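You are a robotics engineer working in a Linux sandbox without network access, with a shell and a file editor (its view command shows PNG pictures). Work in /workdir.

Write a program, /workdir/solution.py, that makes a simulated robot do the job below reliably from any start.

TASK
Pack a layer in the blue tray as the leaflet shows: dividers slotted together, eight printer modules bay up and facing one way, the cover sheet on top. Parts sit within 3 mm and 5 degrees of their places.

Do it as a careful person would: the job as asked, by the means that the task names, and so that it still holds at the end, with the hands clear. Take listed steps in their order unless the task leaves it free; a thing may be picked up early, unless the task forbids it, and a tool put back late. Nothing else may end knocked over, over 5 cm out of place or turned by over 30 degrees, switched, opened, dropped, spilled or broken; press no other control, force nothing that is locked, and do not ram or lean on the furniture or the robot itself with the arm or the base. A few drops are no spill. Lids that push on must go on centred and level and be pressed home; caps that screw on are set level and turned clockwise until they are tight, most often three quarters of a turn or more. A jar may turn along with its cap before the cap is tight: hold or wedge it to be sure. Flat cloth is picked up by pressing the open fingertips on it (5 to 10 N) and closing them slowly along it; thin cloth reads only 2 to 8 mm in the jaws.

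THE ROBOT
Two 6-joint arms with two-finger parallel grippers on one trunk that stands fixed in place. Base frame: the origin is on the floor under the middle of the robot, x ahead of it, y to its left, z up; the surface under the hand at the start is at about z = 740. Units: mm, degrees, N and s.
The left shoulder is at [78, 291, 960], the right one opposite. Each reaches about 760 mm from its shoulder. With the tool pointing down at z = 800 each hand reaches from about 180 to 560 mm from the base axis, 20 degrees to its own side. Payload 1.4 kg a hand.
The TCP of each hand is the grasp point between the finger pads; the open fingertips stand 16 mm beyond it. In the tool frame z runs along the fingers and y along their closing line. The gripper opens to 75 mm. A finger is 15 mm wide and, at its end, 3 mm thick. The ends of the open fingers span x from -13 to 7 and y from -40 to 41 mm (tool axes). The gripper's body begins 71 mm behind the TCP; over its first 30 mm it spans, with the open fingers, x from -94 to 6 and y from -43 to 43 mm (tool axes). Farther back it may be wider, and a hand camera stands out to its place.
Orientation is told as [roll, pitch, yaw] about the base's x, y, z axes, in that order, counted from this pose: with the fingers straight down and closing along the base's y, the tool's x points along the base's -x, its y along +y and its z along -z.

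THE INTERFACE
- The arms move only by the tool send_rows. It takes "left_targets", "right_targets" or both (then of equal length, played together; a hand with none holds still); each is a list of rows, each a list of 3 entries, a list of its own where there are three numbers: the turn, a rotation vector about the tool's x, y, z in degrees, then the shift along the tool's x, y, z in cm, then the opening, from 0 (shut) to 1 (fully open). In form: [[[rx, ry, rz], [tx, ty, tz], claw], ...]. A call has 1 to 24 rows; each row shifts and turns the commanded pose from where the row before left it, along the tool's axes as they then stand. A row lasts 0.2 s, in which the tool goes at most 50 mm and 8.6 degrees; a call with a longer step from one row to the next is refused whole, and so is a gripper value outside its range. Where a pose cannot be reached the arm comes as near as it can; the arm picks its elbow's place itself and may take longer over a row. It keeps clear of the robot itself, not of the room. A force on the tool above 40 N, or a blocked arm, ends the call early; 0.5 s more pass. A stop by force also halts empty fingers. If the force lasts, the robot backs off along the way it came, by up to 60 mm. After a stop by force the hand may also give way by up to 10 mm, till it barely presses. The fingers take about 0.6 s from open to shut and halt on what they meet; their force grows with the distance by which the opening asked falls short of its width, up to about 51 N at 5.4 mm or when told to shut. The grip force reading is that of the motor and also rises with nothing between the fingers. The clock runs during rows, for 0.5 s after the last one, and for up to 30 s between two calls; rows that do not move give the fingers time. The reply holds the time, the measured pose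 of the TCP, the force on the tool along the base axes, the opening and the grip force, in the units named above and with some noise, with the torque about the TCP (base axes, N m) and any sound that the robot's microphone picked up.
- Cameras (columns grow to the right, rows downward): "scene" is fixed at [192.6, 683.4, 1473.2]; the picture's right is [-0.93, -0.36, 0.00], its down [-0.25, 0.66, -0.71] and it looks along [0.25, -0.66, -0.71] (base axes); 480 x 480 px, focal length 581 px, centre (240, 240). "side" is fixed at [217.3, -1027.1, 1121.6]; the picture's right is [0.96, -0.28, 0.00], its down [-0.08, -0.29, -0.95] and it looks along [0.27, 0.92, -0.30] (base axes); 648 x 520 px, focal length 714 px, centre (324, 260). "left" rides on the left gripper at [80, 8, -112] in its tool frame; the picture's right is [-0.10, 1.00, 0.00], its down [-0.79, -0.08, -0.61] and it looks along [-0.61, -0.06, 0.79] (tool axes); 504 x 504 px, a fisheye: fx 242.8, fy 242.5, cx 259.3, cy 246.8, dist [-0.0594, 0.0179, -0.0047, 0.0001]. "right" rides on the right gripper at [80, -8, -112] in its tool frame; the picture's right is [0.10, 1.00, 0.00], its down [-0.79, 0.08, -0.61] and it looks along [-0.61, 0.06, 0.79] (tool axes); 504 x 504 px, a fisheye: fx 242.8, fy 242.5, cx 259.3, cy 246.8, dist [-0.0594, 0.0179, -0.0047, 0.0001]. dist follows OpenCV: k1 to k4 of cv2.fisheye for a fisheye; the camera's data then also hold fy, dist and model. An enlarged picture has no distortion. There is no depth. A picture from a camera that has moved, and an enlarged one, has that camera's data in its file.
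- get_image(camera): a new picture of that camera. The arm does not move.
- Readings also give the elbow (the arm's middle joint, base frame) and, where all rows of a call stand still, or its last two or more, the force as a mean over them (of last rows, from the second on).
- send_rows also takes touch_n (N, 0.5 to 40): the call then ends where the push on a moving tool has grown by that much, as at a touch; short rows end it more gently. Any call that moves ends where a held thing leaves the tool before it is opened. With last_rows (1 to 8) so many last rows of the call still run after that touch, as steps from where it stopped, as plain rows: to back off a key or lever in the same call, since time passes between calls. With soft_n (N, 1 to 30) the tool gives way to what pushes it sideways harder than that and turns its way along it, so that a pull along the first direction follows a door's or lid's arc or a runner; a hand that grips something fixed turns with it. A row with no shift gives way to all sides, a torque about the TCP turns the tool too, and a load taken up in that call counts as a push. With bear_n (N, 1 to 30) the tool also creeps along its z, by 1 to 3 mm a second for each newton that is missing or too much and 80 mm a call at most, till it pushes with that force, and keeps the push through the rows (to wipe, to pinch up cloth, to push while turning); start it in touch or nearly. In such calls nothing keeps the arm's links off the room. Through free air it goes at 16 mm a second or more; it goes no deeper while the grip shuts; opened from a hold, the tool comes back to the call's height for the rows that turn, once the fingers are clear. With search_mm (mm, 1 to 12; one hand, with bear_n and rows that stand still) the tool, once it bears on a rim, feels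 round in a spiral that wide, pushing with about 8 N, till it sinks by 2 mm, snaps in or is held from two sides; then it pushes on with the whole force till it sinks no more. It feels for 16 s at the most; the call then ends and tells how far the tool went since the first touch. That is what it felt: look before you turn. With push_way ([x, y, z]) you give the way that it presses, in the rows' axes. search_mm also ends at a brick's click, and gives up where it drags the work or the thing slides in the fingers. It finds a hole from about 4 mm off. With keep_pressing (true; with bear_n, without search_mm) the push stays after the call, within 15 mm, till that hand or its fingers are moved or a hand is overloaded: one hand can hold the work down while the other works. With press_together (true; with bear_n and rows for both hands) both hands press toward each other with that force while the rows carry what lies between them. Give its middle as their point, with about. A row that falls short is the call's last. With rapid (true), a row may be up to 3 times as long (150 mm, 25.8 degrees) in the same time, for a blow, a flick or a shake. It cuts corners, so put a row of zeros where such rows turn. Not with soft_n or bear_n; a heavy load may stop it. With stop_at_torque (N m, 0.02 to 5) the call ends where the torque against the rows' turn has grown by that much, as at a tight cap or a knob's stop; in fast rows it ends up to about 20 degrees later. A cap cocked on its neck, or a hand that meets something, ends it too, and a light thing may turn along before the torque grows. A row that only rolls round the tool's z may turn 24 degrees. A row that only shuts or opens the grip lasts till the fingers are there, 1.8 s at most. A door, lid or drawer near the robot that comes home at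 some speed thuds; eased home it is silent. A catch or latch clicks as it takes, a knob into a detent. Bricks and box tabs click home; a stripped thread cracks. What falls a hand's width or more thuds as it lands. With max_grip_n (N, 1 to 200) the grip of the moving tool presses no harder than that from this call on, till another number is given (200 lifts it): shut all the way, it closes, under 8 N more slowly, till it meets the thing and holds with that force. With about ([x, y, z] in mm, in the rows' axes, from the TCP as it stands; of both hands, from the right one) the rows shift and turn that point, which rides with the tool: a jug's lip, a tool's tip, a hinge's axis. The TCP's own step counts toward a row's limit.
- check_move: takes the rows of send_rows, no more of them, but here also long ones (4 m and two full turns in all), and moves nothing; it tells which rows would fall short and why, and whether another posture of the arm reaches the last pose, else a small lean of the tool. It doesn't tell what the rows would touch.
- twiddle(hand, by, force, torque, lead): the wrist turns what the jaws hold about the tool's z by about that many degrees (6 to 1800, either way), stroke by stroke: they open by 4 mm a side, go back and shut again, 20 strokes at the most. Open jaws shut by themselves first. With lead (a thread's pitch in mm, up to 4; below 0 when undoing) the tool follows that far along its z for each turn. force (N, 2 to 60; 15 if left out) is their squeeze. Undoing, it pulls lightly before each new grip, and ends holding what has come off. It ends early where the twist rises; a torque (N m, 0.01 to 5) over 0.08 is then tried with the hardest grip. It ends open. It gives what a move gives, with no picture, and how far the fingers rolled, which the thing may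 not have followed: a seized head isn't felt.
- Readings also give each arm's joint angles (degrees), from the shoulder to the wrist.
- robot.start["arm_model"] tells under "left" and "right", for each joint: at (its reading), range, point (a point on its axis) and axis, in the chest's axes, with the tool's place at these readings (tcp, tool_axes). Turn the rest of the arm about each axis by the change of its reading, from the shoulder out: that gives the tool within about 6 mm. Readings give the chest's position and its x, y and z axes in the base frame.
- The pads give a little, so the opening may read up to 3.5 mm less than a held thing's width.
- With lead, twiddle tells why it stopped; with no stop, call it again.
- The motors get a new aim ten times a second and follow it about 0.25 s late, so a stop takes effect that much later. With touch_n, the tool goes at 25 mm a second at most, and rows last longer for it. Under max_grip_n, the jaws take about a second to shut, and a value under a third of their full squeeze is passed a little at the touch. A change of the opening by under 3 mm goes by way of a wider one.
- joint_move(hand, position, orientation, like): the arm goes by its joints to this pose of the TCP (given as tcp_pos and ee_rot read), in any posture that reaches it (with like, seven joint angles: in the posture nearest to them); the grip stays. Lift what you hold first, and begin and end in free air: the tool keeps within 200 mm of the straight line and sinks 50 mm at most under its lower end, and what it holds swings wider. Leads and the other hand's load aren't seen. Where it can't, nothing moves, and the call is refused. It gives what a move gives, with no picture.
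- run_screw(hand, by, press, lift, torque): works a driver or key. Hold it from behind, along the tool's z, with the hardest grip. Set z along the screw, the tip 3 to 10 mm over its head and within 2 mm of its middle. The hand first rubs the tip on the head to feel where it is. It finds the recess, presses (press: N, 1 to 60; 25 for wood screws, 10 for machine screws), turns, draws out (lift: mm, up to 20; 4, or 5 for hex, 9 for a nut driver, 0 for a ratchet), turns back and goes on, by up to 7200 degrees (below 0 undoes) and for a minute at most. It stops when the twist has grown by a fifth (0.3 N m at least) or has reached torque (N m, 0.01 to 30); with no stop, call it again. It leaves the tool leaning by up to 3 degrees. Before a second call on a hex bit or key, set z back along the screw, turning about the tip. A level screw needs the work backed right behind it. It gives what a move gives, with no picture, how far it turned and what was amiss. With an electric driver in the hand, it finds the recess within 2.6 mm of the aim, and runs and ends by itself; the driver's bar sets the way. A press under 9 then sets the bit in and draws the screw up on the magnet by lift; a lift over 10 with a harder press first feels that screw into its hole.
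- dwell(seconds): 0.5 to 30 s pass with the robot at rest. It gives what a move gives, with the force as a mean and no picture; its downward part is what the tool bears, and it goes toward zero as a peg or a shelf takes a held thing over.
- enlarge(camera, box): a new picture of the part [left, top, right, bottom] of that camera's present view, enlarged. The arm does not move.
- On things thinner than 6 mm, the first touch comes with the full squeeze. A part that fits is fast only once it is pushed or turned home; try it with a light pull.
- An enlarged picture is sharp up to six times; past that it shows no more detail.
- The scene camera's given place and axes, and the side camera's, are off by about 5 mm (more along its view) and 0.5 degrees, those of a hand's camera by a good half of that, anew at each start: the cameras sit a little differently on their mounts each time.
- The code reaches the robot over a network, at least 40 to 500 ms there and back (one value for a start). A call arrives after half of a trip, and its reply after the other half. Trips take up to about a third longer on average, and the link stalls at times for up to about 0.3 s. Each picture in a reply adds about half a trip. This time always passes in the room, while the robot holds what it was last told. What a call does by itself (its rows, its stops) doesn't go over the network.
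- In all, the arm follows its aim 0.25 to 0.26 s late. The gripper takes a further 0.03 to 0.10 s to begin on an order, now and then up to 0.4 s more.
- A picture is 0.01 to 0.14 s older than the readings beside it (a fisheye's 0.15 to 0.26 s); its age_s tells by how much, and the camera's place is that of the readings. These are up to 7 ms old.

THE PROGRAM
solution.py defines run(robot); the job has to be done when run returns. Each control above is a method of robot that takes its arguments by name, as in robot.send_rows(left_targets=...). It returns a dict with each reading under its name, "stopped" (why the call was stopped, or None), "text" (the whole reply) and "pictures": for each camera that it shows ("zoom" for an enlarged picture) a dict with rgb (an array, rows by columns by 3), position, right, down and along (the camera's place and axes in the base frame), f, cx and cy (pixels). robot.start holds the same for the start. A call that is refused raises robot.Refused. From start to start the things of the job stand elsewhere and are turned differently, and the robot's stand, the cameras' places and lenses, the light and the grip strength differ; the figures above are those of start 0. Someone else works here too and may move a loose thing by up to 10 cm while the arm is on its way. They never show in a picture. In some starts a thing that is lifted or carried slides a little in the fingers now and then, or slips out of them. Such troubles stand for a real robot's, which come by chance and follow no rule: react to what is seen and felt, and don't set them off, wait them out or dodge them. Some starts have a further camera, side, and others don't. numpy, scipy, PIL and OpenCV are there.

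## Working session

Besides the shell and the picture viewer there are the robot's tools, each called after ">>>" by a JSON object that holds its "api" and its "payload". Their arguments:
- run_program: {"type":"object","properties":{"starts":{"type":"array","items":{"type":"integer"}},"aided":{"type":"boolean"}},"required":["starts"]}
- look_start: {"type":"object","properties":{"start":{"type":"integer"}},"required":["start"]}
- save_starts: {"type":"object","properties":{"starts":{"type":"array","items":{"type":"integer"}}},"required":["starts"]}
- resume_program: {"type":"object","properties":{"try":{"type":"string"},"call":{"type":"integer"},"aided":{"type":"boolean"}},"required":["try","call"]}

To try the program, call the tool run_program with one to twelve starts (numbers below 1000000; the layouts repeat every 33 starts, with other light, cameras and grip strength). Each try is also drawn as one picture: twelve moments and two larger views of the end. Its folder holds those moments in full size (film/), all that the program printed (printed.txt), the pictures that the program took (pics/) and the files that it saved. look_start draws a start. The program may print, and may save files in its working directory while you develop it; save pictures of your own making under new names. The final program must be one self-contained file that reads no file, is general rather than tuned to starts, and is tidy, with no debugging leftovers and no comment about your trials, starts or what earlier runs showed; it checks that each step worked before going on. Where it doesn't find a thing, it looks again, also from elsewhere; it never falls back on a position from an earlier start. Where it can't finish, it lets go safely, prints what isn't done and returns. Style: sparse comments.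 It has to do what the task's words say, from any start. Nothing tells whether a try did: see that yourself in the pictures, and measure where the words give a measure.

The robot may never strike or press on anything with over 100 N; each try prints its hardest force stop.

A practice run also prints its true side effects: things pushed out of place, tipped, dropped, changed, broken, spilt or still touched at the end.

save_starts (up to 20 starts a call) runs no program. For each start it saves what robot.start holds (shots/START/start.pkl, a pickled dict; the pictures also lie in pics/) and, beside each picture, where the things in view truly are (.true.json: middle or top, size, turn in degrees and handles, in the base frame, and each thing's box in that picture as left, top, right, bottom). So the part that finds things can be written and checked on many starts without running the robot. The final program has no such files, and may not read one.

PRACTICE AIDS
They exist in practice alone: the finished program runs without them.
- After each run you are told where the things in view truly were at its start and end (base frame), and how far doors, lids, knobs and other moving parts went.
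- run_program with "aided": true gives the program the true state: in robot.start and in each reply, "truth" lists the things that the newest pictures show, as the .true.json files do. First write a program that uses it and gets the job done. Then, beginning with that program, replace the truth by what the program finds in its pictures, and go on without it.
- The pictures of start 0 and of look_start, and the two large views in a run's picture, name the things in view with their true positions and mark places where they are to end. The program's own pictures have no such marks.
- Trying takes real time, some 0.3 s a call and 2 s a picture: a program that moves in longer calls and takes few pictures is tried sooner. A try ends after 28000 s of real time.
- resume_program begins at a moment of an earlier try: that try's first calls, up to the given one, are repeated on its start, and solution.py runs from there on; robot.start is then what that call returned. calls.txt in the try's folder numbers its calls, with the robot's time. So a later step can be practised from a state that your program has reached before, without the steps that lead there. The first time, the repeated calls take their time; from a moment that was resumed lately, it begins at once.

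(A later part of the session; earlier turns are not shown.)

View /workdir/m.png

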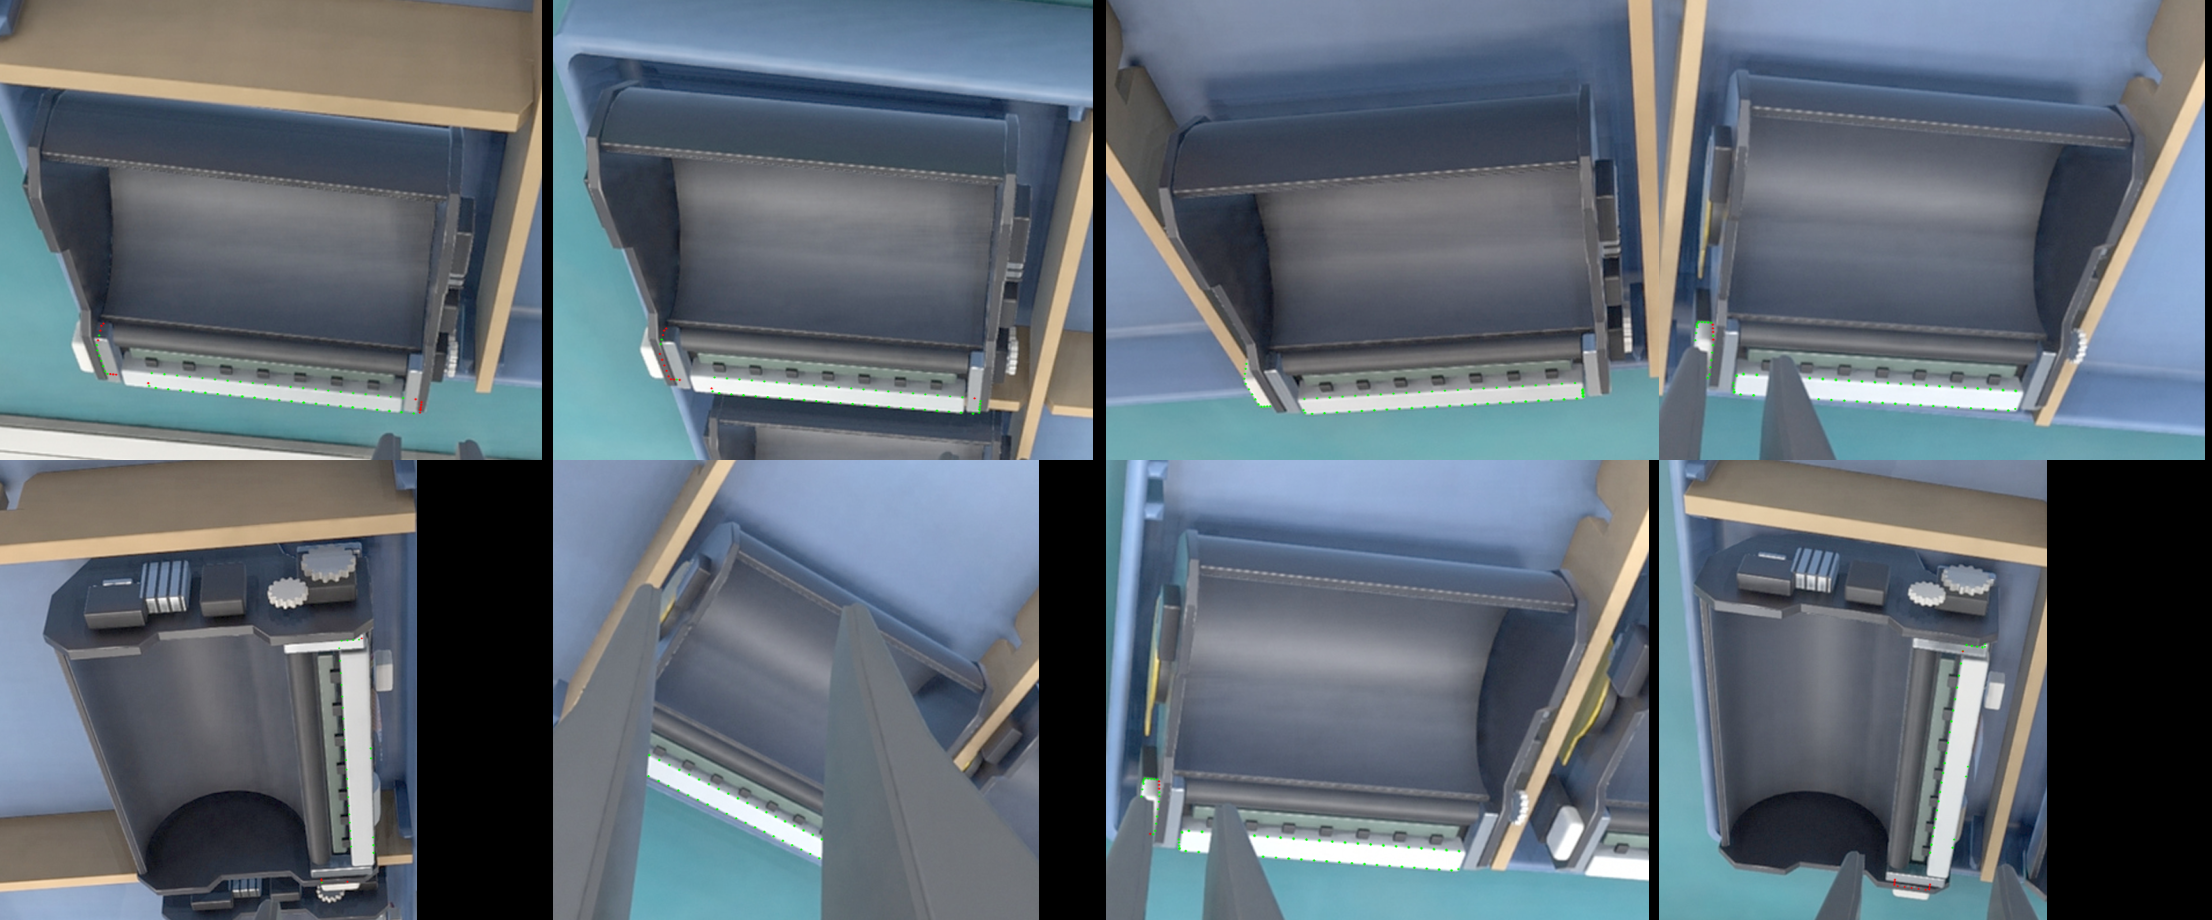

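```bash
cd /workdir && ls dev && wc -l dev/*.py && cat build.py && cat dev/modules.py
```

```text
arm.py
ba_mod.py
base0.py
base1.py
cellfit.py
coverfit.py
dbg.py
eyes.py
find.py
fitmod.py
fstat.py
idx.pkl
job.py
k0.py
kin.py
kinerr.pkl
kinerr.py
kinfit.py
layouts.py
log.py
mock.py
modposes.pkl
modules.py
mv.py
pairs.pkl
plan0.py
refine.py
shapes.py
stripfit.py
strips.py
survfit.py
t.py
th.pkl
vis.py
x1.py
x3.py
   327 dev/arm.py
    62 dev/ba_mod.py
    32 dev/base0.py
    39 dev/base1.py
    25 dev/cellfit.py
    16 dev/coverfit.py
    46 dev/dbg.py
   175 dev/eyes.py
    74 dev/find.py
    84 dev/fitmod.py
    15 dev/fstat.py
   203 dev/job.py
    19 dev/k0.py
   200 dev/kin.py
    23 dev/kinerr.py
    34 dev/kinfit.py
     8 dev/layouts.py
    83 dev/log.py
    65 dev/mock.py
   315 dev/modules.py
    16 dev/mv.py
    40 dev/plan0.py
    41 dev/refine.py
    86 dev/shapes.py
    22 dev/stripfit.py
   254 dev/strips.py
    28 dev/survfit.py
    14 dev/t.py
   265 dev/vis.py
    49 dev/x1.py
    18 dev/x3.py
  2678 total
"""python build.py [final] [state=path] [extra=file]"""
import sys,re,base64
final='final' in sys.argv;opt=dict(a.split('=') for a in sys.argv[1:] if '=' in a)
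out=[] if final else [open('dev/log.py').read()]
if 'state' in opt: out.append('_STATE = %r\n'%base64.b64encode(open(opt['state'],'rb').read()))
for p in ['kin','vis','shapes','arm','find','eyes','strips','modules','job']+([opt['extra']] if 'extra' in opt else []):
    L=[]
    for l in open(f'dev/{p}.py').read().split('\n'):
        if l.endswith('# dev') and (final or re.match(r'from \w+ import \*',l)): continue
        if l.endswith('  # final'):
            if not final: continue
            l=l[:-9]
        L.append(l)
    out.append('\n'.join(L).strip('\n')+'\n')
open('solution.py','w').write('\n\n'.join(out))
from strips import *  # dev

CELLS = [frame([x, y, 20]) for y in (35, -35) for x in (123, 41, -41, -123)]
TIPPED = frame([0, 9, -16], rx(-26)) @ frame([0, -9, 16])
LOOKOUTS = ((430, 190), (660, 150), (330, -60), (280, 250), (620, 350), (620, -10), (430, 380), (240, 60))
FLOOR_MIDDLE, FLOOR_REACH, FLOOR_CELL = np.array([500.0, 50.0]), 550, 5.0
# The walls of a module that can be pinched: the way each faces, its distance from the middle, its thickness, its cost.
WALLS = ((0, 33.0, 3.5, 0), (180, 33.0, 3.5, 0), (90, 18.0, 15.0, 3), (270, 28.0, 1.6, 8))

Grip = collections.namedtuple("Grip", "held taken thickness cost")
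Move = collections.namedtuple("Move", "cost arm module grip")


def module_grips(height, leans):
    """Pinches of a wall, as held and as taken: taken at a lean, the module swings into line as the fingers shut."""
    grips = []
    for wall, heading, tilt, lean in itertools.product(WALLS, (1, -1), (-15, 0, 10, 20, 30, 38, 44, 49), leans):
        angle, distance, thickness, cost = wall
        along = -9.5 * math.cos(math.radians(angle)) - heading * (4.3 - 0.215 * tilt)
        tip = frame(R=rz(angle)) @ frame([distance, along, height - 2 * (thickness != 3.5)])
        tool = pinch([0, 0, 0], 90 * heading, tilt)
        cost += 0.1 * abs(tilt - 10) + 0.5 * max(tilt - 38, 0) + 0.5 * lean
        grips.append(Grip(tip @ tool, tip @ frame([0, 0, -lean / 14], ry(lean)) @ tool, thickness, cost))
    return grips


CELL_GRIPS, RELAY_GRIPS = module_grips(4, (0,)), module_grips(2, (0, 15, 30, 42, 52, 60))


def hand_points(opening):
    """Points on the fingers, the hand's body and its camera."""
    rings = ((16, -7, 3), (3, -18, 5), (-10, -30, 8), (-32, -50, 17), (-60, -94, 27))
    points = [box((back, (back + 5) / 2, 5), np.outer((-1, 1), (opening / 2, opening / 2 + thick)).ravel(), (z,))
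              for z, back, thick in rings]
    body = [box((-96, -44, 8), (-50, 0, 50), (-66, -100)), box((-82, -6), (-38, 38), (-170, -240)),
            box((40, 72, 100), (-22, 22), (-134, -106))]
    return np.vstack(points + body)


class Modules(Dividers):
    """Brings the modules to their cells, by way of a free spot on the table where one grip cannot do it."""

    def __init__(self, robot):
        super().__init__(robot)
        self.packed = {}
        size = round(2 * FLOOR_REACH / FLOOR_CELL) + 1
        self.floor, self.mapped = np.zeros((2, size, size), np.uint8)
        self.headroom = np.full((size, size), 99.0)

    @property
    def modules(self):
        return [b for b in self.things if b.shape is MODULE]

    @property
    def loose(self):
        return [b for b in self.modules if b not in self.packed.values()]

    def grid(self, points):
        index = np.round((points[..., :2] - FLOOR_MIDDLE + FLOOR_REACH) / FLOOR_CELL).astype(int)
        return tuple(np.clip(index, 0, len(self.floor) - 1).T[::-1])

    def map_floor(self, arm, view):
        """Notes where the table is bare, and how far each spot is from tall things at the back of it."""
        maps, _ = overhead(view, arm.riders, FLOOR_MIDDLE, FLOOR_REACH, TABLE, FLOOR_CELL)
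        self.floor |= maps["mat"] + maps["tan"] + maps["blue"] > 0.6
        self.mapped |= maps["seen"] > 0
        for module in self.modules:
            row, column = self.grid(module.world[:3, 3])
            cv2.circle(self.floor, (int(column), int(row)), 10, 1, -1)
        tall = cv2.morphologyEx(self.mapped & (1 - self.floor), cv2.MORPH_OPEN, np.ones((8, 8), np.uint8))
        tall[:, :self.grid(self.tray.pose[:3, 3])[1]] = 0
        self.headroom = np.minimum(cv2.distanceTransform(1 - tall, cv2.DIST_L2, 3), 20) * FLOOR_CELL

    def sight_module(self, arm, module):
        """Fits a module that rests upright or tipped on its head; tells whether it is there."""
        view = arm.picture(module.corners, 0.08)
        upright = level(module.world, TABLE + 17 + 4 * (module.on is not None))
        other = upright @ (TIPPED if module.world[2, 2] > 0.97 else frame([0, -2, 0]))
        guesses = [module.pose] + [module.pose @ inv(module.world) @ T for T in (other, upright)]
        return self.choose([view], module, guesses, {module: (8, 8, 4, 6, 5, 8)}, (12,) + NEAR, 0.6, 0.82, "module")

    def survey(self, places=(), least=1):
        """Looks for the loose modules afresh, from one place after another till all are accounted for."""
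        lost = [b for b in self.loose if b not in (self.left.held, self.right.held)]
        self.things = [b for b in self.things if b not in lost]
        for count, (x, y) in enumerate([*places, *LOOKOUTS], 1):
            arm = self.left if y > -20 else self.right
            self.vantage(arm, np.array([x, y, TABLE]), 360, 58)
            view = arm.picture()
            for merit, T in self.search(arm, view, MODULE, TABLE + 30, (x, y), 290, 12):
                sight = apply(inv(arm.camera.world), T[:3, 3])
                new = all(np.linalg.norm(b.world[:3, 3] - T[:3, 3]) > 45 for b in self.modules)
                if merit > 0.25 and new and np.abs(sight[:2]).max() < 1.15 * sight[2] and T[1, 3] > self.tray.pose[1, 3] - 330:
                    module = Body(MODULE, T)
                    found = self.sight_module(arm, module)
                    note("candidate", merit, T[:2, 3], found, module.score, math.degrees(math.acos(module.pose[2, 2])), versus(module, "printer"))  # dev
                    if found and all(np.linalg.norm(b.world[:3, 3] - module.pose[:3, 3]) > 40 for b in self.modules):
                        self.things.append(module)
            self.map_floor(arm, view)
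            if len(self.modules) >= len(CELLS) and count >= least:
                return

    def obstacles(self, *ignored):
        bodies = [b for b in self.things if b not in ignored and b.on not in (self.left.hand, self.right.hand)]
        frames = np.array([inv(b.world @ frame(b.shape.bounds.mean(0))) for b in bodies] + [np.eye(4)])
        return frames, np.array([np.ptp(b.shape.bounds, axis=0) / 2 for b in bodies] + [(2000, 2000, TABLE)])

    def around(self, module, in_tray):
        """What the hand has to keep clear of when it takes or leaves a module."""
        return self.obstacles(module, *[b for b in self.things if in_tray and b.shape in (TRAY, LONG, SHORT)])

    def strain(self, arm, T, opening, obstacles):
        """The cost of a tool pose, for nearness to the arm's limits and to other things."""
        if margin(ik(arm.side, T)) < 0:
            return np.inf
        points, (frames, halves) = apply(T, hand_points(opening)), obstacles
        local = points @ frames[:, :3, :3].transpose(0, 2, 1) + frames[:, None, :3, 3]
        clearance = (np.abs(local) - halves[:, None]).max(2).min()
        room = comfort(arm, T, arm.above(T)) if clearance > 2.5 else -1
        if room < 3.5:
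            return np.inf
        cramped = self.headroom[self.grid(points[points[:, 2] < TABLE + 125])].min() < 8
        return 0.8 * max(15 - room, 0) + 2 * max(8 - room, 0) + 2 * max(9 - clearance, 0) + 25 * cramped

    def endings(self, index, module=None):
        """The ways in which an arm can hold a module in a cell."""
        obstacles, cell = self.around(module, True), self.tray.pose @ CELLS[index]
        options = [(arm, grip) for arm in self.arms for grip in CELL_GRIPS]
        moves = [Move(grip.cost + self.strain(arm, cell @ grip.held, grip.thickness + 5, obstacles), arm, None, grip)
                 for arm, grip in options]
        return sorted((m for m in moves if m.cost < np.inf), key=lambda m: m.cost)

    def takings(self, module, pose, moves):
        """Those of the moves that can begin with the module at a pose, with that cost added."""
        obstacles, gap = self.around(module, module.on is self.tray), 10 if module.on is self.tray else 20
        moves = [m._replace(module=module, cost=m.cost + self.strain(m.arm, pose @ m.grip.taken, m.grip.thickness + gap, obstacles))
                 for m in moves]
        return sorted((m for m in moves if m.cost < np.inf), key=lambda m: m.cost)

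    def free_spots(self, module):
        """Bare places between the arms, the handiest first."""
        bare = cv2.distanceTransform(self.floor, cv2.DIST_L2, 3) * FLOOR_CELL
        points = box(np.arange(250, 560, 15), np.arange(-200, 330, 15), (TABLE + 16.5,))
        frames, halves = self.obstacles(module)
        local = points @ frames[:-1, :3, :3].transpose(0, 2, 1) + frames[:-1, None, :3, 3]
        room = np.linalg.norm(np.maximum(np.abs(local) - halves[:-1, None], 0)[..., :2], axis=2).min(0)
        cost = np.linalg.norm(points[:, :2] - [350, -20], axis=1) + 4 * np.maximum(75 - room, 0)
        spots = []
        for i in np.argsort(cost):
            if room[i] > 54 and bare[self.grid(points[i])] > 36 and all(np.linalg.norm(points[i] - s) > 50 for s in spots):
                spots.append(points[i])
        return spots[:8]

    def plan_relay(self, beginnings, endings):
        """The best of these moves of one module to a free spot from which one of the endings can take it."""
        module, best = beginnings[0].module, (np.inf, None, None)
        obstacles, probe = self.around(module, False), module.on
        module.on = None
        for rank, spot in enumerate(self.free_spots(module)):
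            for yaw in range(0, 360, 20):
                place = frame(spot, rz(yaw))
                onward = min([m.cost for m in self.takings(module, place, endings)] + [90 + abs(wrap(yaw + 70)) / 10]) + 1.5 * rank
                for move in beginnings:
                    if onward + move.cost < best[0]:
                        cost = onward + move.cost + self.strain(move.arm, place @ move.grip.held, move.grip.thickness + 12, obstacles)
                        best = min(best, (cost, move, place), key=lambda option: option[0])
        module.on = probe
        return best

    def plan_move(self, index):
        """The next move toward filling a cell, and the place where it leaves the module."""
        cell, misplaced = Body(None, CELLS[index], self.tray), self.packed.get(index)
        endings = self.endings(index, misplaced)
        if not endings:
            raise Trouble("a cell is out of reach")
        arm = next((arm for arm in self.arms if arm.held), None)
        if arm:
            move = Move(0, arm, arm.held, Grip(inv(arm.held.pose), None, arm.width, 0))
            if self.strain(arm, cell.world @ move.grip.held, arm.width + 5, self.around(arm.held, True)) < np.inf:
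                return move, cell
            direct, groups = [], [[move]]
        else:
            modules = [misplaced] if misplaced else self.loose
            direct = sorted((m for b in modules for m in self.takings(b, b.world, endings)[:1]), key=lambda m: m.cost)
            if direct and direct[0].cost < endings[0].cost + 25:
                return direct[0], cell
            options = [Move(grip.cost, arm, None, grip) for arm in self.arms for grip in RELAY_GRIPS]
            groups = sorted(filter(None, (self.takings(b, b.world, options)[:24] for b in modules)), key=lambda g: g[0].cost)
        for group in groups:
            cost, move, place = self.plan_relay(group, endings[:10])
            if direct and direct[0].cost < cost + 15:
                break
            if move:
                return move, Body(None, place)
        if direct:
            return direct[0], cell
        raise Trouble("no module can be brought to its cell")

    def pick_module(self, arm, module, grip):
        opening = grip.thickness + (10 if module.on else 20)
        arm.jaws(opening)
        for attempt in range(3):
            before = module.world
            arm.travel(arm.above(before @ grip.taken))
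            if module.on and not self.relocate(arm, self.tray, TABLE + 22) or not self.sight_module(arm, module):
                self.packed = {i: b for i, b in self.packed.items() if b is not module}
                self.survey([before[:2, 3]])
                raise Trouble("a module was not where it had been")
            note("   at module", untwist(inv(before) @ module.world), module.shares, versus(module, "printer"))  # dev
            if self.strain(arm, module.world @ grip.taken, opening, self.around(module, module.on is not None)) == np.inf:
                raise Trouble("a module needs another grip")
            if np.linalg.norm(untwist(inv(before) @ module.world)) < 12:
                break
        T = module.world @ grip.taken
        arm.line(lifted(T, 15))
        arm.trim(lifted(T, 15), gauge(TIPS, (2.5, 1.5 if module.on else 3, 3, 2, 2, 2)), 3)
        arm.line(T, step=6, free=False)
        arm.trim(T, gauge(TIPS, (2.5, 3, 1.3, 2, 2, 2)), 2, free=False)
        miss = untwist(inv(T) @ arm.pose) * [1, 0, 1, 0, 1, 0]
        arm.jaws(0)
        note("   gripped", arm.width, untwist(inv(T) @ arm.pose))  # dev
        if not 0.55 * grip.thickness < arm.width < grip.thickness + 4.5:
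            raise Trouble("a module was missed")
        self.packed = {i: b for i, b in self.packed.items() if b is not module}
        stood = inv(arm.pose) @ module.world
        arm.grasp(module, inv(grip.held @ twist(miss)))
        arm.line(lifted(arm.pose, 15), step=6, free=False)
        view = arm.picture(module.corners, 0.12)
        guesses = [between(module.pose, stood, s) for s in (0, 0.5, 1)]
        if not self.choose([view], module, guesses, {module: (4, 4, 4, 7, 7, 7)}, (12,) + NEAR, 0.55, 0.75, "held"):
            arm.line(arm.taken_at, step=6, free=False)
            arm.release(opening)
            module.pose = level(arm.taken_at @ stood, TABLE + 17)
            raise Trouble("a module does not sit in the fingers as it should")
        note("   held", untwist(grip.held @ module.pose), module.shares)  # dev

    def watch_module(self, arm, module, place):
        """The module's twist from its place, as a new picture shows it."""
        view = arm.picture()
        free = {self.tray: flat(3, 1), arm.hand: HAND_SIGMA} if place.on else {}
        if not self.choose([view], module, [module.pose], {module: (2, 2, 2, 3, 3, 3), **free}, NEAR[1:], 0.65, tag="watch"):
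            turns = [module.pose @ twist([0, 0, 0, a, b, 0]) for a, b in ((0, 0), (15, 0), (-15, 0), (0, 15), (0, -15))]
            if not self.choose([view], module, turns, {module: (5, 5, 5, 9, 9, 9), **free}, (12,) + NEAR, 0.5, 0.75, "slid"):
                raise Trouble("a module was lost from sight")
        note("   watch", untwist(inv(place.world) @ module.world), module.shares, self.tray.shares)  # dev
        return untwist(inv(place.world) @ module.world)

    def put_module(self, arm, place):
        module = arm.held
        away = module.pose[:3, :2].T @ (module.pose[:3, 3] - TIPS[:3, 3])

        def goal(height):
            return place.world @ frame([*(0.6 * away / np.linalg.norm(away)), height]) @ inv(module.pose)
        for attempt in range(3):
            before = place.world
            arm.travel(arm.above(goal(0)))
            if place.on and not self.relocate(arm, self.tray, TABLE + 22):
                self.look_for(arm, self.tray, TABLE + 22, "tray")
            elif np.linalg.norm(untwist(inv(before) @ place.world)) < 15:
                break
        self.watch_module(arm, module, place)
        if place.on:
            self.lower_into_cell(arm, module, place, goal)
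        else:
            arm.line(goal(12))
            arm.line(goal(-1), step=5, free=False)
        arm.release(arm.width + (6 if place.on else 12), place.on)
        arm.line(lifted(arm.pose, 14), step=5, free=False)
        arm.line(arm.above(arm.pose, 25), free=False)

    def lower_into_cell(self, arm, module, cell, goal):
        miss = np.full(6, 99.0)
        for attempt in range(4):
            if miss[2] > 8:
                arm.line(goal(28), step=8, free=not attempt)
                arm.trim(goal(28), gauge(module.pose, (1.2, 1.2, 3, 1.2, 1.2, 1.2)), 3)
            arm.line(goal(4), step=6, free=False)
            if self.watch_module(arm, module, cell)[2] < 12:
                arm.trim(goal(3), gauge(module.pose, (0.6, 0.7, 1.5, 1.0, 1.0, 1.0)), 3, free=False)
                arm.nudge(*self.lacking(arm, goal(-0.7), gauge(module.pose, (0.5, 0.6, 0.7, 1, 1, 1))), free=False)
            miss = self.watch_module(arm, module, cell)
            if np.linalg.norm(miss[:2]) < 1.5 + 0.2 * attempt and miss[2] < 2.5 and np.abs(miss[3:]).max() < 2.5:
                return
        if miss[2] > 8:
            raise Trouble("a module does not go into its cell")

    def lacking(self, arm, T, scale):
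        return scale @ untwist(inv(arm.pose) @ T), scale

    def sits_well(self, arm, index):
        """Looks at a packed module, and tells whether it sits in its place."""
        module = self.packed[index]
        views = [arm.lens, arm.picture(module.corners, 0.1)]
        free = {module: (3, 3, 2, 5, 4, 4), self.tray: flat(2, 0.7), arm.hand: HAND_SIGMA}
        seen = self.choose(views, module, [module.pose, CELLS[index], CELLS[index] @ TIPPED], free, NEAR, 0.5, 0.75, "packed")
        miss = untwist(inv(CELLS[index]) @ module.pose)
        note("   packed", index, seen, miss, module.shares, in_tray("printer"))  # dev
        return seen and np.linalg.norm(miss[:2]) < 2.2 and abs(miss[2]) < 2.5 and np.linalg.norm(miss[3:]) < 4

    def fill_cell(self, index):
        for attempt in range(6):
            if not self.loose and index not in self.packed:
                self.survey()
            move, place = self.plan_move(index)
            note("MOVE", index, move.arm.side, "cell" if place.on else "relay", move.cost, move.module.world[:3, 3], yaw_of(move.module.world), "grip", move.grip.thickness, move.grip.cost, place.world[:3, 3])  # dev
            print(move.arm.side[0] + ("c" if place.on else "r"), end=" ")  # dev
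            if move.arm.held is None:
                self.pick_module(move.arm, move.module, move.grip)
            self.put_module(move.arm, place)
            if place.on:
                self.packed[index] = move.module
                move.arm.picture()
                if self.sits_well(move.arm, index):
                    return
        raise Trouble("a module does not sit in its place")
```

```bash
cd /workdir && cat dev/vis.py dev/shapes.py
```

```text
from kin import *  # dev
from log import *  # dev

NONE, BLUE, DARK, TAN, WHITE, MIXED, LIT = range(7)
MAT = np.array([61.0, 120.0, 133.0])


class View:
    """A picture with its lens model and the body that stands for its camera."""

    def __init__(self, pic, camera, mat=None):
        self.pic = pic  # dev
        self.camera = camera
        self.rgb = np.asarray(pic["rgb"], np.float32)
        self.f = np.array([pic["f"], pic.get("fy", pic["f"])], float)
        self.c = np.array([pic["cx"], pic["cy"]], float) - 0.5
        self.k = np.asarray(pic["dist"], float) if "dist" in pic else None
        self.size = np.array(self.rgb.shape[1::-1])
        self.soft = cv2.GaussianBlur(self.rgb, (0, 0), 0.7)
        pixels = self.soft[::4, ::4].reshape(-1, 3)
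        r, g, b = pixels.T
        on_mat = (g > 1.6 * r) & (g > 50) & (b < 1.3 * g)
        self.mat = np.median(pixels[on_mat], 0) if mat is None and on_mat.sum() > 150 else mat
        if self.mat is None:
            self.mat = MAT

    def _bend(self, t):
        return t * (1 + t ** 2 * (self.k[0] + t ** 2 * (self.k[1] + t ** 2 * (self.k[2] + t ** 2 * self.k[3]))))

    def project(self, X):
        if self.k is None:
            return self.c + self.f * X[..., :2] / np.maximum(X[..., 2:], 1e-3)
        r = np.maximum(np.hypot(X[..., 0], X[..., 1]), 1e-9)
        t = np.minimum(np.arctan2(r, X[..., 2]), 1.6)
        return self.c + self.f * X[..., :2] * (self._bend(t) / r)[..., None]

    def pixels(self, points):
        return self.project(apply(inv(self.camera.world), points))

    def rays(self, uv):
        p = (np.asarray(uv, float) - self.c) / self.f
        r = np.maximum(np.hypot(p[..., 0], p[..., 1]), 1e-9)
        t = np.arctan(r)
        if self.k is not None:
            t = r.copy()
            for _ in range(6):
                t = np.minimum(t + r - self._bend(t), 1.6)
        return np.concatenate([p * (np.sin(t) / r)[..., None], np.cos(t)[..., None]], -1)

    def inside(self, uv, pad=2.0):
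        ok = np.all((uv > pad) & (uv < self.size - 1 - pad), -1)
        if self.k is not None:
            ok &= np.hypot(uv[..., 0] - self.c[0], uv[..., 1] - self.c[1]) < 250 - pad
        return ok

    def sample(self, uv, image=None):
        image = self.soft if image is None else image
        m = uv.astype(np.float32)
        return cv2.remap(image, m[..., 0], m[..., 1], cv2.INTER_LINEAR, borderMode=cv2.BORDER_REPLICATE)


class Shape:
    """A union of convex parts, with points along their edges; masks tell which of these show in light and in shade."""

    def __init__(self, parts, spacing):
        hulls, points = [], []
        for vertices, material in parts:
            hull = ConvexHull(vertices)
            hulls.append(np.unique(hull.equations.round(5) + 0.0, axis=0))
            for i, (tri, near) in enumerate(zip(hull.simplices, hull.neighbors)):
                for k in range(3):
                    n1, n2 = hull.equations[i, :3], hull.equations[near[k], :3]
                    a, b = hull.points[np.delete(tri, k)]
                    length = np.linalg.norm(b - a)
                    if near[k] < i or n1 @ n2 > 0.99999 or length < 0.45 * spacing:
                        continue
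                    count = max(5 if material == WHITE else 1, round(length / spacing))
                    for s in (np.arange(count) + 0.5) / count:
                        points.append(np.r_[a + s * (b - a), (b - a) / length, n1, n2, material])
        self.planes = np.tile([0, 0, 0, -1.0], (len(hulls), max(map(len, hulls)), 1))
        for i, h in enumerate(hulls):
            self.planes[i, :len(h)] = h
        self.materials = np.array([m for _, m in parts])
        self.parts = [v for v, _ in parts]
        self.bounds = box(*zip(np.vstack(self.parts).min(0), np.vstack(self.parts).max(0)))
        self.radius = np.linalg.norm(self.bounds[-1] - self.bounds[0]) / 2
        self.middles = np.array([(v.min(0) + v.max(0)) / 2 for v, _ in parts])
        self.radii = np.array([np.linalg.norm(v - m, axis=1).max() for (v, _), m in zip(parts, self.middles)])
        e = np.array(points)
        e = e[self.distance(e[:, :3]) > -0.05]
        self.point, self.tangent, self.n1, self.n2, self.material = e[:, :3], e[:, 3:6], e[:, 6:9], e[:, 9:12], e[:, 12]
        self.in_light = self.in_shade = np.ones(len(e), bool)
        self.rim = ~self.in_light

    def distance(self, X):
        """A lower bound of the distance to the shape; negative inside."""
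        return (np.einsum("pfk,nk->npf", self.planes[..., :3], X) + self.planes[..., 3]).max(2).min(1)

    def cast(self, origin, dirs):
        """Range and material of the first hit along each unit ray."""
        depth, material = np.full(len(dirs), np.inf), np.zeros(len(dirs), int)
        to = self.middles - origin
        ray, part = np.nonzero((to ** 2).sum(1) - (dirs @ to.T) ** 2 < self.radii ** 2)
        if len(ray):
            slope = np.einsum("nfk,nk->nf", self.planes[part, :, :3], dirs[ray]) + 1e-12
            t = -(self.planes[..., :3] @ origin + self.planes[..., 3])[part] / slope
            enter = np.where(slope < 0, t, 0).max(1)
            hit = np.nonzero(enter < np.where(slope > 0, t, np.inf).min(1))[0]
            hit = hit[np.argsort(-enter[hit])]
            depth[ray[hit]], material[ray[hit]] = enter[hit], self.materials[part[hit]]
        return depth, material


class Body:
    """A shape at a pose, in the base frame or on the body that carries it."""

    def __init__(self, shape, pose, on=None):
        self.shape, self.pose, self.on = shape, pose.copy(), on
        self.seen, self.shares, self.shaded = 0, np.zeros(3), False
        self.cov = np.eye(6) * 1e6

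    @property
    def world(self):
        return self.pose if self.on is None else self.on.world @ self.pose

    @property
    def corners(self):
        return apply(self.world, self.shape.bounds)

    @property
    def spread(self):
        return np.sqrt(np.diag(self.cov))

    @property
    def score(self):
        """The share of its edges that matched, in the worse of its two level directions."""
        return float(self.shares[:2].min())

    def lineage(self):
        return [self] + ([] if self.on is None else self.on.lineage())

    def put_on(self, carrier):
        self.pose = self.world if carrier is None else inv(carrier.world) @ self.world
        self.on = carrier


def cast_all(placed, dirs):
    depth, material = np.full(len(dirs), np.inf), np.zeros(len(dirs), int)
    for shape, T in placed:
        middle = apply(T, shape.bounds.mean(0))
        i = np.nonzero(middle @ middle - np.maximum(dirs @ middle, 0) ** 2 < shape.radius ** 2)[0]
        if len(i):
            d, m = shape.cast(-T[:3, :3].T @ T[:3, 3], dirs[i] @ T[:3, :3])
            nearer = d < depth[i]
            depth[i[nearer]], material[i[nearer]] = d[nearer], m[nearer]
    return depth, material


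def outline(view, body, placed, limit=450):
    """Edge points of a body that show between two materials, or as a lit rim."""
    shape, T = body.shape, inv(view.camera.world) @ body.world
    look = shape.point - inv(T)[:3, 3]
    faces = -np.array([(look * n).sum(1) for n in (shape.n1, shape.n2)]) / np.linalg.norm(look, axis=1)
    (f1, f2), rim = faces > 0, shape.rim & (faces.min(0) > 0.12)
    X = apply(T, shape.point)
    uv = view.project(X)
    shows = ((f1 ^ f2) | (f1 & (shape.material == WHITE)) | rim) & (shape.in_shade if body.shaded else shape.in_light)
    i = np.nonzero(shows & view.inside(uv, 5) & (X[:, 2] > 5))[0]
    X, uv, rim = X[i], uv[i], rim[i]
    along = view.project(X + 0.1 * shape.tangent[i] @ T[:3, :3].T) - uv
    speed = np.linalg.norm(along, axis=1) + 1e-9
    normal = along[:, ::-1] * [1, -1] / speed[:, None]
    reach = np.linalg.norm(X, axis=1)
    steps = np.array([-2.2, -0.5, 0.0, 0.5, 2.2])
    depth, material = cast_all(placed, view.rays(uv[:, None] + steps[:, None] * normal[:, None]).reshape(-1, 3))
    depth, material = depth.reshape(-1, 5), material.reshape(-1, 5)
    a, b = material[:, 1], material[:, 3]
    ok = ((a != b) ^ rim) & (a == material[:, 0]) & (b == material[:, 4]) & (np.maximum(a, b) != MIXED)
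    ok &= (depth[:, 2] > reach - 1.0) & (speed > 0.02 * view.f[0] / reach)
    ok &= (a == shape.material[i]) | (b == shape.material[i])
    keep = np.nonzero(ok)[0]
    if len(keep) > limit:
        keep = keep[np.linspace(0, len(keep) - 1, limit).astype(int)]
    upward = ((view.project(X + T[:3, 2]) - uv) * normal).sum(1) > 0
    normal = normal * np.where(np.where(rim, upward, b > a), 1, -1)[:, None]
    return shape.point[i[keep]], uv[keep], normal[keep], np.where(rim, LIT, np.maximum(a, b))[keep], reach[keep]


def match_edges(view, uv, normal, kind, radius):
    """Offset along each normal of the best edge into the leading material, whether there is one, and its weight."""
    step = 0.5 if radius.max() < 8 else 1.0
    inward = round(2 / step)
    half = int(min(radius.max(), 60) / step) + 1
    offsets = np.arange(-half - 1, half + inward + 1) * step
    at = uv[:, None] + offsets[None, :, None] * normal[:, None]
    side = (normal[:, ::-1] * [1, -1])[:, None]
    rgb = sum(view.sample(at + s * side) for s in (-1.5, 0, 1.5)) * (MAT / view.mat / 3) + 1
    r, g, b, low, high = rgb[..., 0], rgb[..., 1], rgb[..., 2], rgb.min(2), rgb.max(2)
    which = [kind[:, None] == k for k in (WHITE, TAN, DARK, LIT)]
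    level = np.select(which, [low, r - b, 0.9 * low - 1.6 * high, g], 2.5 * (b - 1.11 * g))
    belongs = np.select(which[:3], [ramp(low / high, 0.6, 0.75), ramp(r / b, 0.85, 1.1), ramp(low - high, -60, -35)],
                        ramp(b / g, 1.15, 1.22))
    rise = np.gradient(level, step, axis=1) * view.inside(at, 1)
    size = 2 * half + 1
    left, mid, right = rise[:, :size], rise[:, 1:size + 1], rise[:, 2:size + 2]
    offsets = offsets[1:size + 1]
    far = np.abs(offsets) / radius[:, None]
    merit = np.minimum(mid, 30) * belongs[:, 1 + inward:]
    merit = np.where((mid >= left) & (mid > right) & (merit > 3) & (far <= 1), merit * (1 - 0.6 * far), 0)
    n, j = np.arange(len(uv)), merit.argmax(1)
    curve = np.minimum(left[n, j] - 2 * mid[n, j] + right[n, j], -1e-6)
    shift = offsets[j] + step * np.clip(0.5 * (left[n, j] - right[n, j]) / curve, -1, 1)
    return shift, merit[n, j] > 0, np.clip(mid[n, j] / 12, 0, 1)


def pixel_jacobian(view, T, points, normal):
    """Pixels of a body's points, and their change along the normals per twist of the body."""
    X = apply(T, points)
    uv = view.project(X)
    grad = np.stack([((view.project(X + 0.01 * e) - uv) * normal).sum(1) * 100 for e in np.eye(3)], 1) @ T[:3, :3]
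    return uv, np.c_[grad, np.radians(np.cross(points, grad))]


def fit(views, bodies, measured, free, radii):
    """Moves the free bodies (body: sigma) till the edges of the measured ones match; search radii in mm."""
    slot = {b: slice(6 * i, 6 * i + 6) for i, b in enumerate(free)}
    start = {b: b.pose.copy() for b in free}
    prior = np.concatenate([1 / np.maximum(sigma, 1e-4) ** 2 for sigma in free.values()])
    for radius in radii:
        found = []
        for view in views:
            to_camera = inv(view.camera.world)
            placed = [(b.shape, to_camera @ b.world) for b in bodies]
            for b in measured:
                points, uv, normal, kind, reach = outline(view, b, placed)
                if len(points):
                    span = np.maximum(radius * view.f[0] / reach, 2.0)
                    shift, ok, weight = match_edges(view, uv, normal, kind, span)
                    found.append((b, view, points, uv + shift[:, None] * normal, normal, weight * ok, span, reach))
        for step in range(3):
            H = np.diag(prior)
            g = -prior * np.concatenate([untwist(inv(start[b]) @ b.pose) for b in free])
            tally = {b: np.zeros((2, 3)) for b in measured}
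            for b, view, points, edge, normal, weight, span, reach in found:
                uv, own = pixel_jacobian(view, inv(view.camera.world) @ b.world, points, normal)
                J = np.zeros((len(points), len(prior)))
                for sign, line in ((1, b.lineage()), (-1, view.camera.lineage())):
                    for carrier in line:
                        if carrier in free:
                            J[:, slot[carrier]] += sign * own @ adjoint(inv(b.world) @ carrier.world)
                e = ((edge - uv) * normal).sum(1)
                w = weight / (np.maximum(0.45, span / (3 + 2 * step)) ** 2 + e ** 2) / 6
                H += (J.T * w) @ J
                g += J.T @ (w * e)
                across = own[:, :3] ** 2 / (own[:, :3] ** 2).sum(1, keepdims=True)
                close = (weight > 0) & (np.abs(e) < np.maximum(1.0, 0.6 * view.f[0] / reach))
                tally[b] += [across[close].sum(0), across.sum(0)]
            delta = np.linalg.solve(H, g)
            for b in free:
                b.pose = b.pose @ twist(delta[slot[b]])
    cov = np.linalg.inv(H)
    for b in free:
        b.cov = cov[slot[b], slot[b]]
    for b, (matched, seen) in tally.items():
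        b.seen, b.shares = round(seen.sum()), (matched + 1) / (seen + 2)
from vis import *  # dev

TABLE = 740.0


def prism(axis, span, polygon):
    return np.array([np.insert(np.array(p, float), axis, s) for p in polygon for s in span])


def circle(a, b, r, n=10):
    return [(a + r * math.cos(t), b + r * math.sin(t)) for t in np.arange(n) * 2 * math.pi / n]


def tray_shape():
    """It is measured by its rim, and by its foot when the cover shades the rim."""
    section = np.array([(2.8, 0), (0.82, 0.82), (0, 2.8), (0, 20.8), (0.35, 21.65), (1.2, 22), (1.8, 22), (2.65, 21.65), (3, 20.8), (3, 0)])
    parts = [(box((-162.5, 162.5), (-68.5, 68.5), (0.5, 4)), BLUE)]
    for s in (-1, 1):
        parts.append((prism(0, (-164.5, 164.5), [(s * (71.5 - d), z) for d, z in section]), BLUE))
        parts.append((prism(1, (-70.5, 70.5), [(s * (165.5 - d), z) for d, z in section]), BLUE))
    shape = Shape(parts, 4.0)
    x, y, z = np.abs(shape.point.T)
    shape.in_light, shape.in_shade, shape.rim = z > 20, z < 4, (np.abs(z - 20.8) < 0.1) & ((x > 165.4) | (y > 71.4))
    return shape


def finger_shape(sign):
    levels = ((16, -7.1, 0, 2.9), (-10.5, -29.8, 0.8, 6.8), (-32, -50, 2.3, 14.1), (-60, -94, 1.5, 25), (-72, -94, 1.5, 25))
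    rings = [box((back, 5.3), (sign * inner, sign * (inner + thick)), (z,)) for z, back, inner, thick in levels]
    return Shape([(np.vstack(rings[i:i + 2]), DARK if i < 2 else MIXED) for i in range(4)], 1.5)


def module_shape():
    """x runs from the gears to the lever, y toward the print head, z out of the bay."""
    plate = ([(9, -16), (-14.7, -16), (-23.7, -11.3), (-29.7, -0.3), (-29.8, 10.6), (-10, 12.2), (11.5, 12.2), (11.5, -7.3)],
             [(11.5, -7.3), (26.3, -5.1), (26.5, 12.7), (23.1, 15.7), (9.1, 15.7), (6.3, 12.2)],
             [(-29.8, 10.6), (-24.8, 15.7), (-12.8, 15.7), (-10, 12.2)])
    bay = [(-28.9, 10.8), (-28.6, 0.6), (-26, -5.6), (-22.6, -10.1), (-18.3, -13), (-13.6, -14.7), (8.4, -14.9), (10.5, 10.5)]
    boxes = [((-32, 32), (8, 24.7), (-7, 10.5), DARK), ((-27.7, 27.7), (20.6, 24.5), (10, 14.6), DARK),
             ((-27.7, 27.7), (20.6, 25.5), (14.6, 14.8), WHITE), ((-27.7, 27.7), (24.5, 25.5), (10, 14.8), WHITE),
             ((32.8, 35.7), (13.3, 21.8), (9.3, 15), WHITE), ((-35.9, -31), (-2.2, 4.9), (-1.3, 9.6), DARK),
             ((-7.5, 3), (22, 27.5), (-2.5, 7), MIXED), ((-20.5, -14), (22, 30), (0, 7), MIXED), ((13, 24), (22, 27), (-0.5, 6), MIXED),
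             ((-36, -32), (-12.5, -4.7), (-2.6, 7.9), MIXED), ((32, 36), (-16.2, 8.4), (-8.4, 5.4), MIXED),
             ((-35, 31), (12, 25), (-9.5, -6), MIXED)]
    for s in (-1, 1):
        boxes += [((31 * s, 35.9 * s), (-21.8, -12.1), (3, 10.5), DARK), ((31 * s, 35.8 * s), (14.2, 23.9), (-3.2, 7.6), DARK),
                  ((28.8 * s, 30.9 * s), (11, 25.2), (11, 15), MIXED)]
    parts = [(prism(0, (31.1 * s, 32.8 * s), p), DARK) for p in plate for s in (-1, 1)] + [(prism(0, (-32, 32), bay), DARK)]
    parts += [(prism(0, (-37, -32), circle(*gear, 6)), MIXED) for gear in ((12.7, 9.9, 3.5), (19.9, 2.1, 4.8))]
    shape = Shape(parts + [(box(x, y, z), material) for x, y, z, material in boxes], 2.5)
    shape.in_shade = shape.material == WHITE
    return shape


def divider_shape(length, slots, up, gap=1.9, flare=1.6):
    """x along the strip, z up from its middle; the slots open upward or downward."""
    half = length / 2
    parts = [(box((-half, half), (-1.5, 1.5), (0, -11 * up)), TAN)]
    for a, b in zip([None] + slots, slots + [None]):
        left = [(-half, 0), (-half, 11)] if a is None else [(a + gap, 0), (a + gap, 8), (a + gap + flare, 11)]
        right = [(half, 0), (half, 11)] if b is None else [(b - gap, 0), (b - gap, 8), (b - gap - flare, 11)]
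        parts.append((prism(1, (-1.5, 1.5), [(x, z * up) for x, z in left + right]), TAN))
    return Shape(parts, 2.0)


def cover_shape(hole=14.0, apart=24.0):
    """x along the sheet, the origin in its middle."""
    parts = [(box((-170, 170), (hole * s, 76 * s), (-1.5, 1.5)), TAN) for s in (-1, 1)]
    parts += [(box(((apart + hole) * s, 170 * s), (-hole, hole), (-1.5, 1.5)), TAN) for s in (-1, 1)]
    parts.append((box((hole - apart, apart - hole), (-hole, hole), (-1.5, 1.5)), TAN))
    for x in (-apart, apart):
        rim = circle(x, 0, hole, 12)
        for a, b in zip(rim, rim[1:] + rim[:1]):
            corner = (x + math.copysign(hole, a[0] + b[0] - 2 * x), math.copysign(hole, a[1] + b[1]))
            parts.append((prism(2, (-1.5, 1.5), [a, b, corner]), TAN))
    return Shape(parts, 4.0)


TRAY, MODULE, COVER = tray_shape(), module_shape(), cover_shape()
LONG, SHORT = divider_shape(324, [-82, 0, 82], 1), divider_shape(136, [0], -1)
RACK = Shape([(box((-60, 60), (-56, 56), (0, 5)), DARK)]
             + [(box((34 * s, 60 * s), (-56, 56), (0, 13)), DARK) for s in (-1, 1)], 4.0)
STAND = Shape([(box((-140, 141), (-405, 405), (777, 851)), MIXED)], 500.0)
FINGERS = {s: finger_shape(s) for s in (-1, 1)}
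PALM = Shape([(box((-96, 8), (-50, 50), (-170, -66)), MIXED), (box((-80, -8), (-36, 36), (-300, -170)), MIXED)], 50.0)
NAMES = {id(v): k for k, v in dict(TRAY=TRAY, MODULE=MODULE, COVER=COVER, LONG=LONG, SHORT=SHORT, RACK=RACK, FM=FINGERS[-1], FP=FINGERS[1], PALM=PALM, STAND=STAND).items()}  # dev
```

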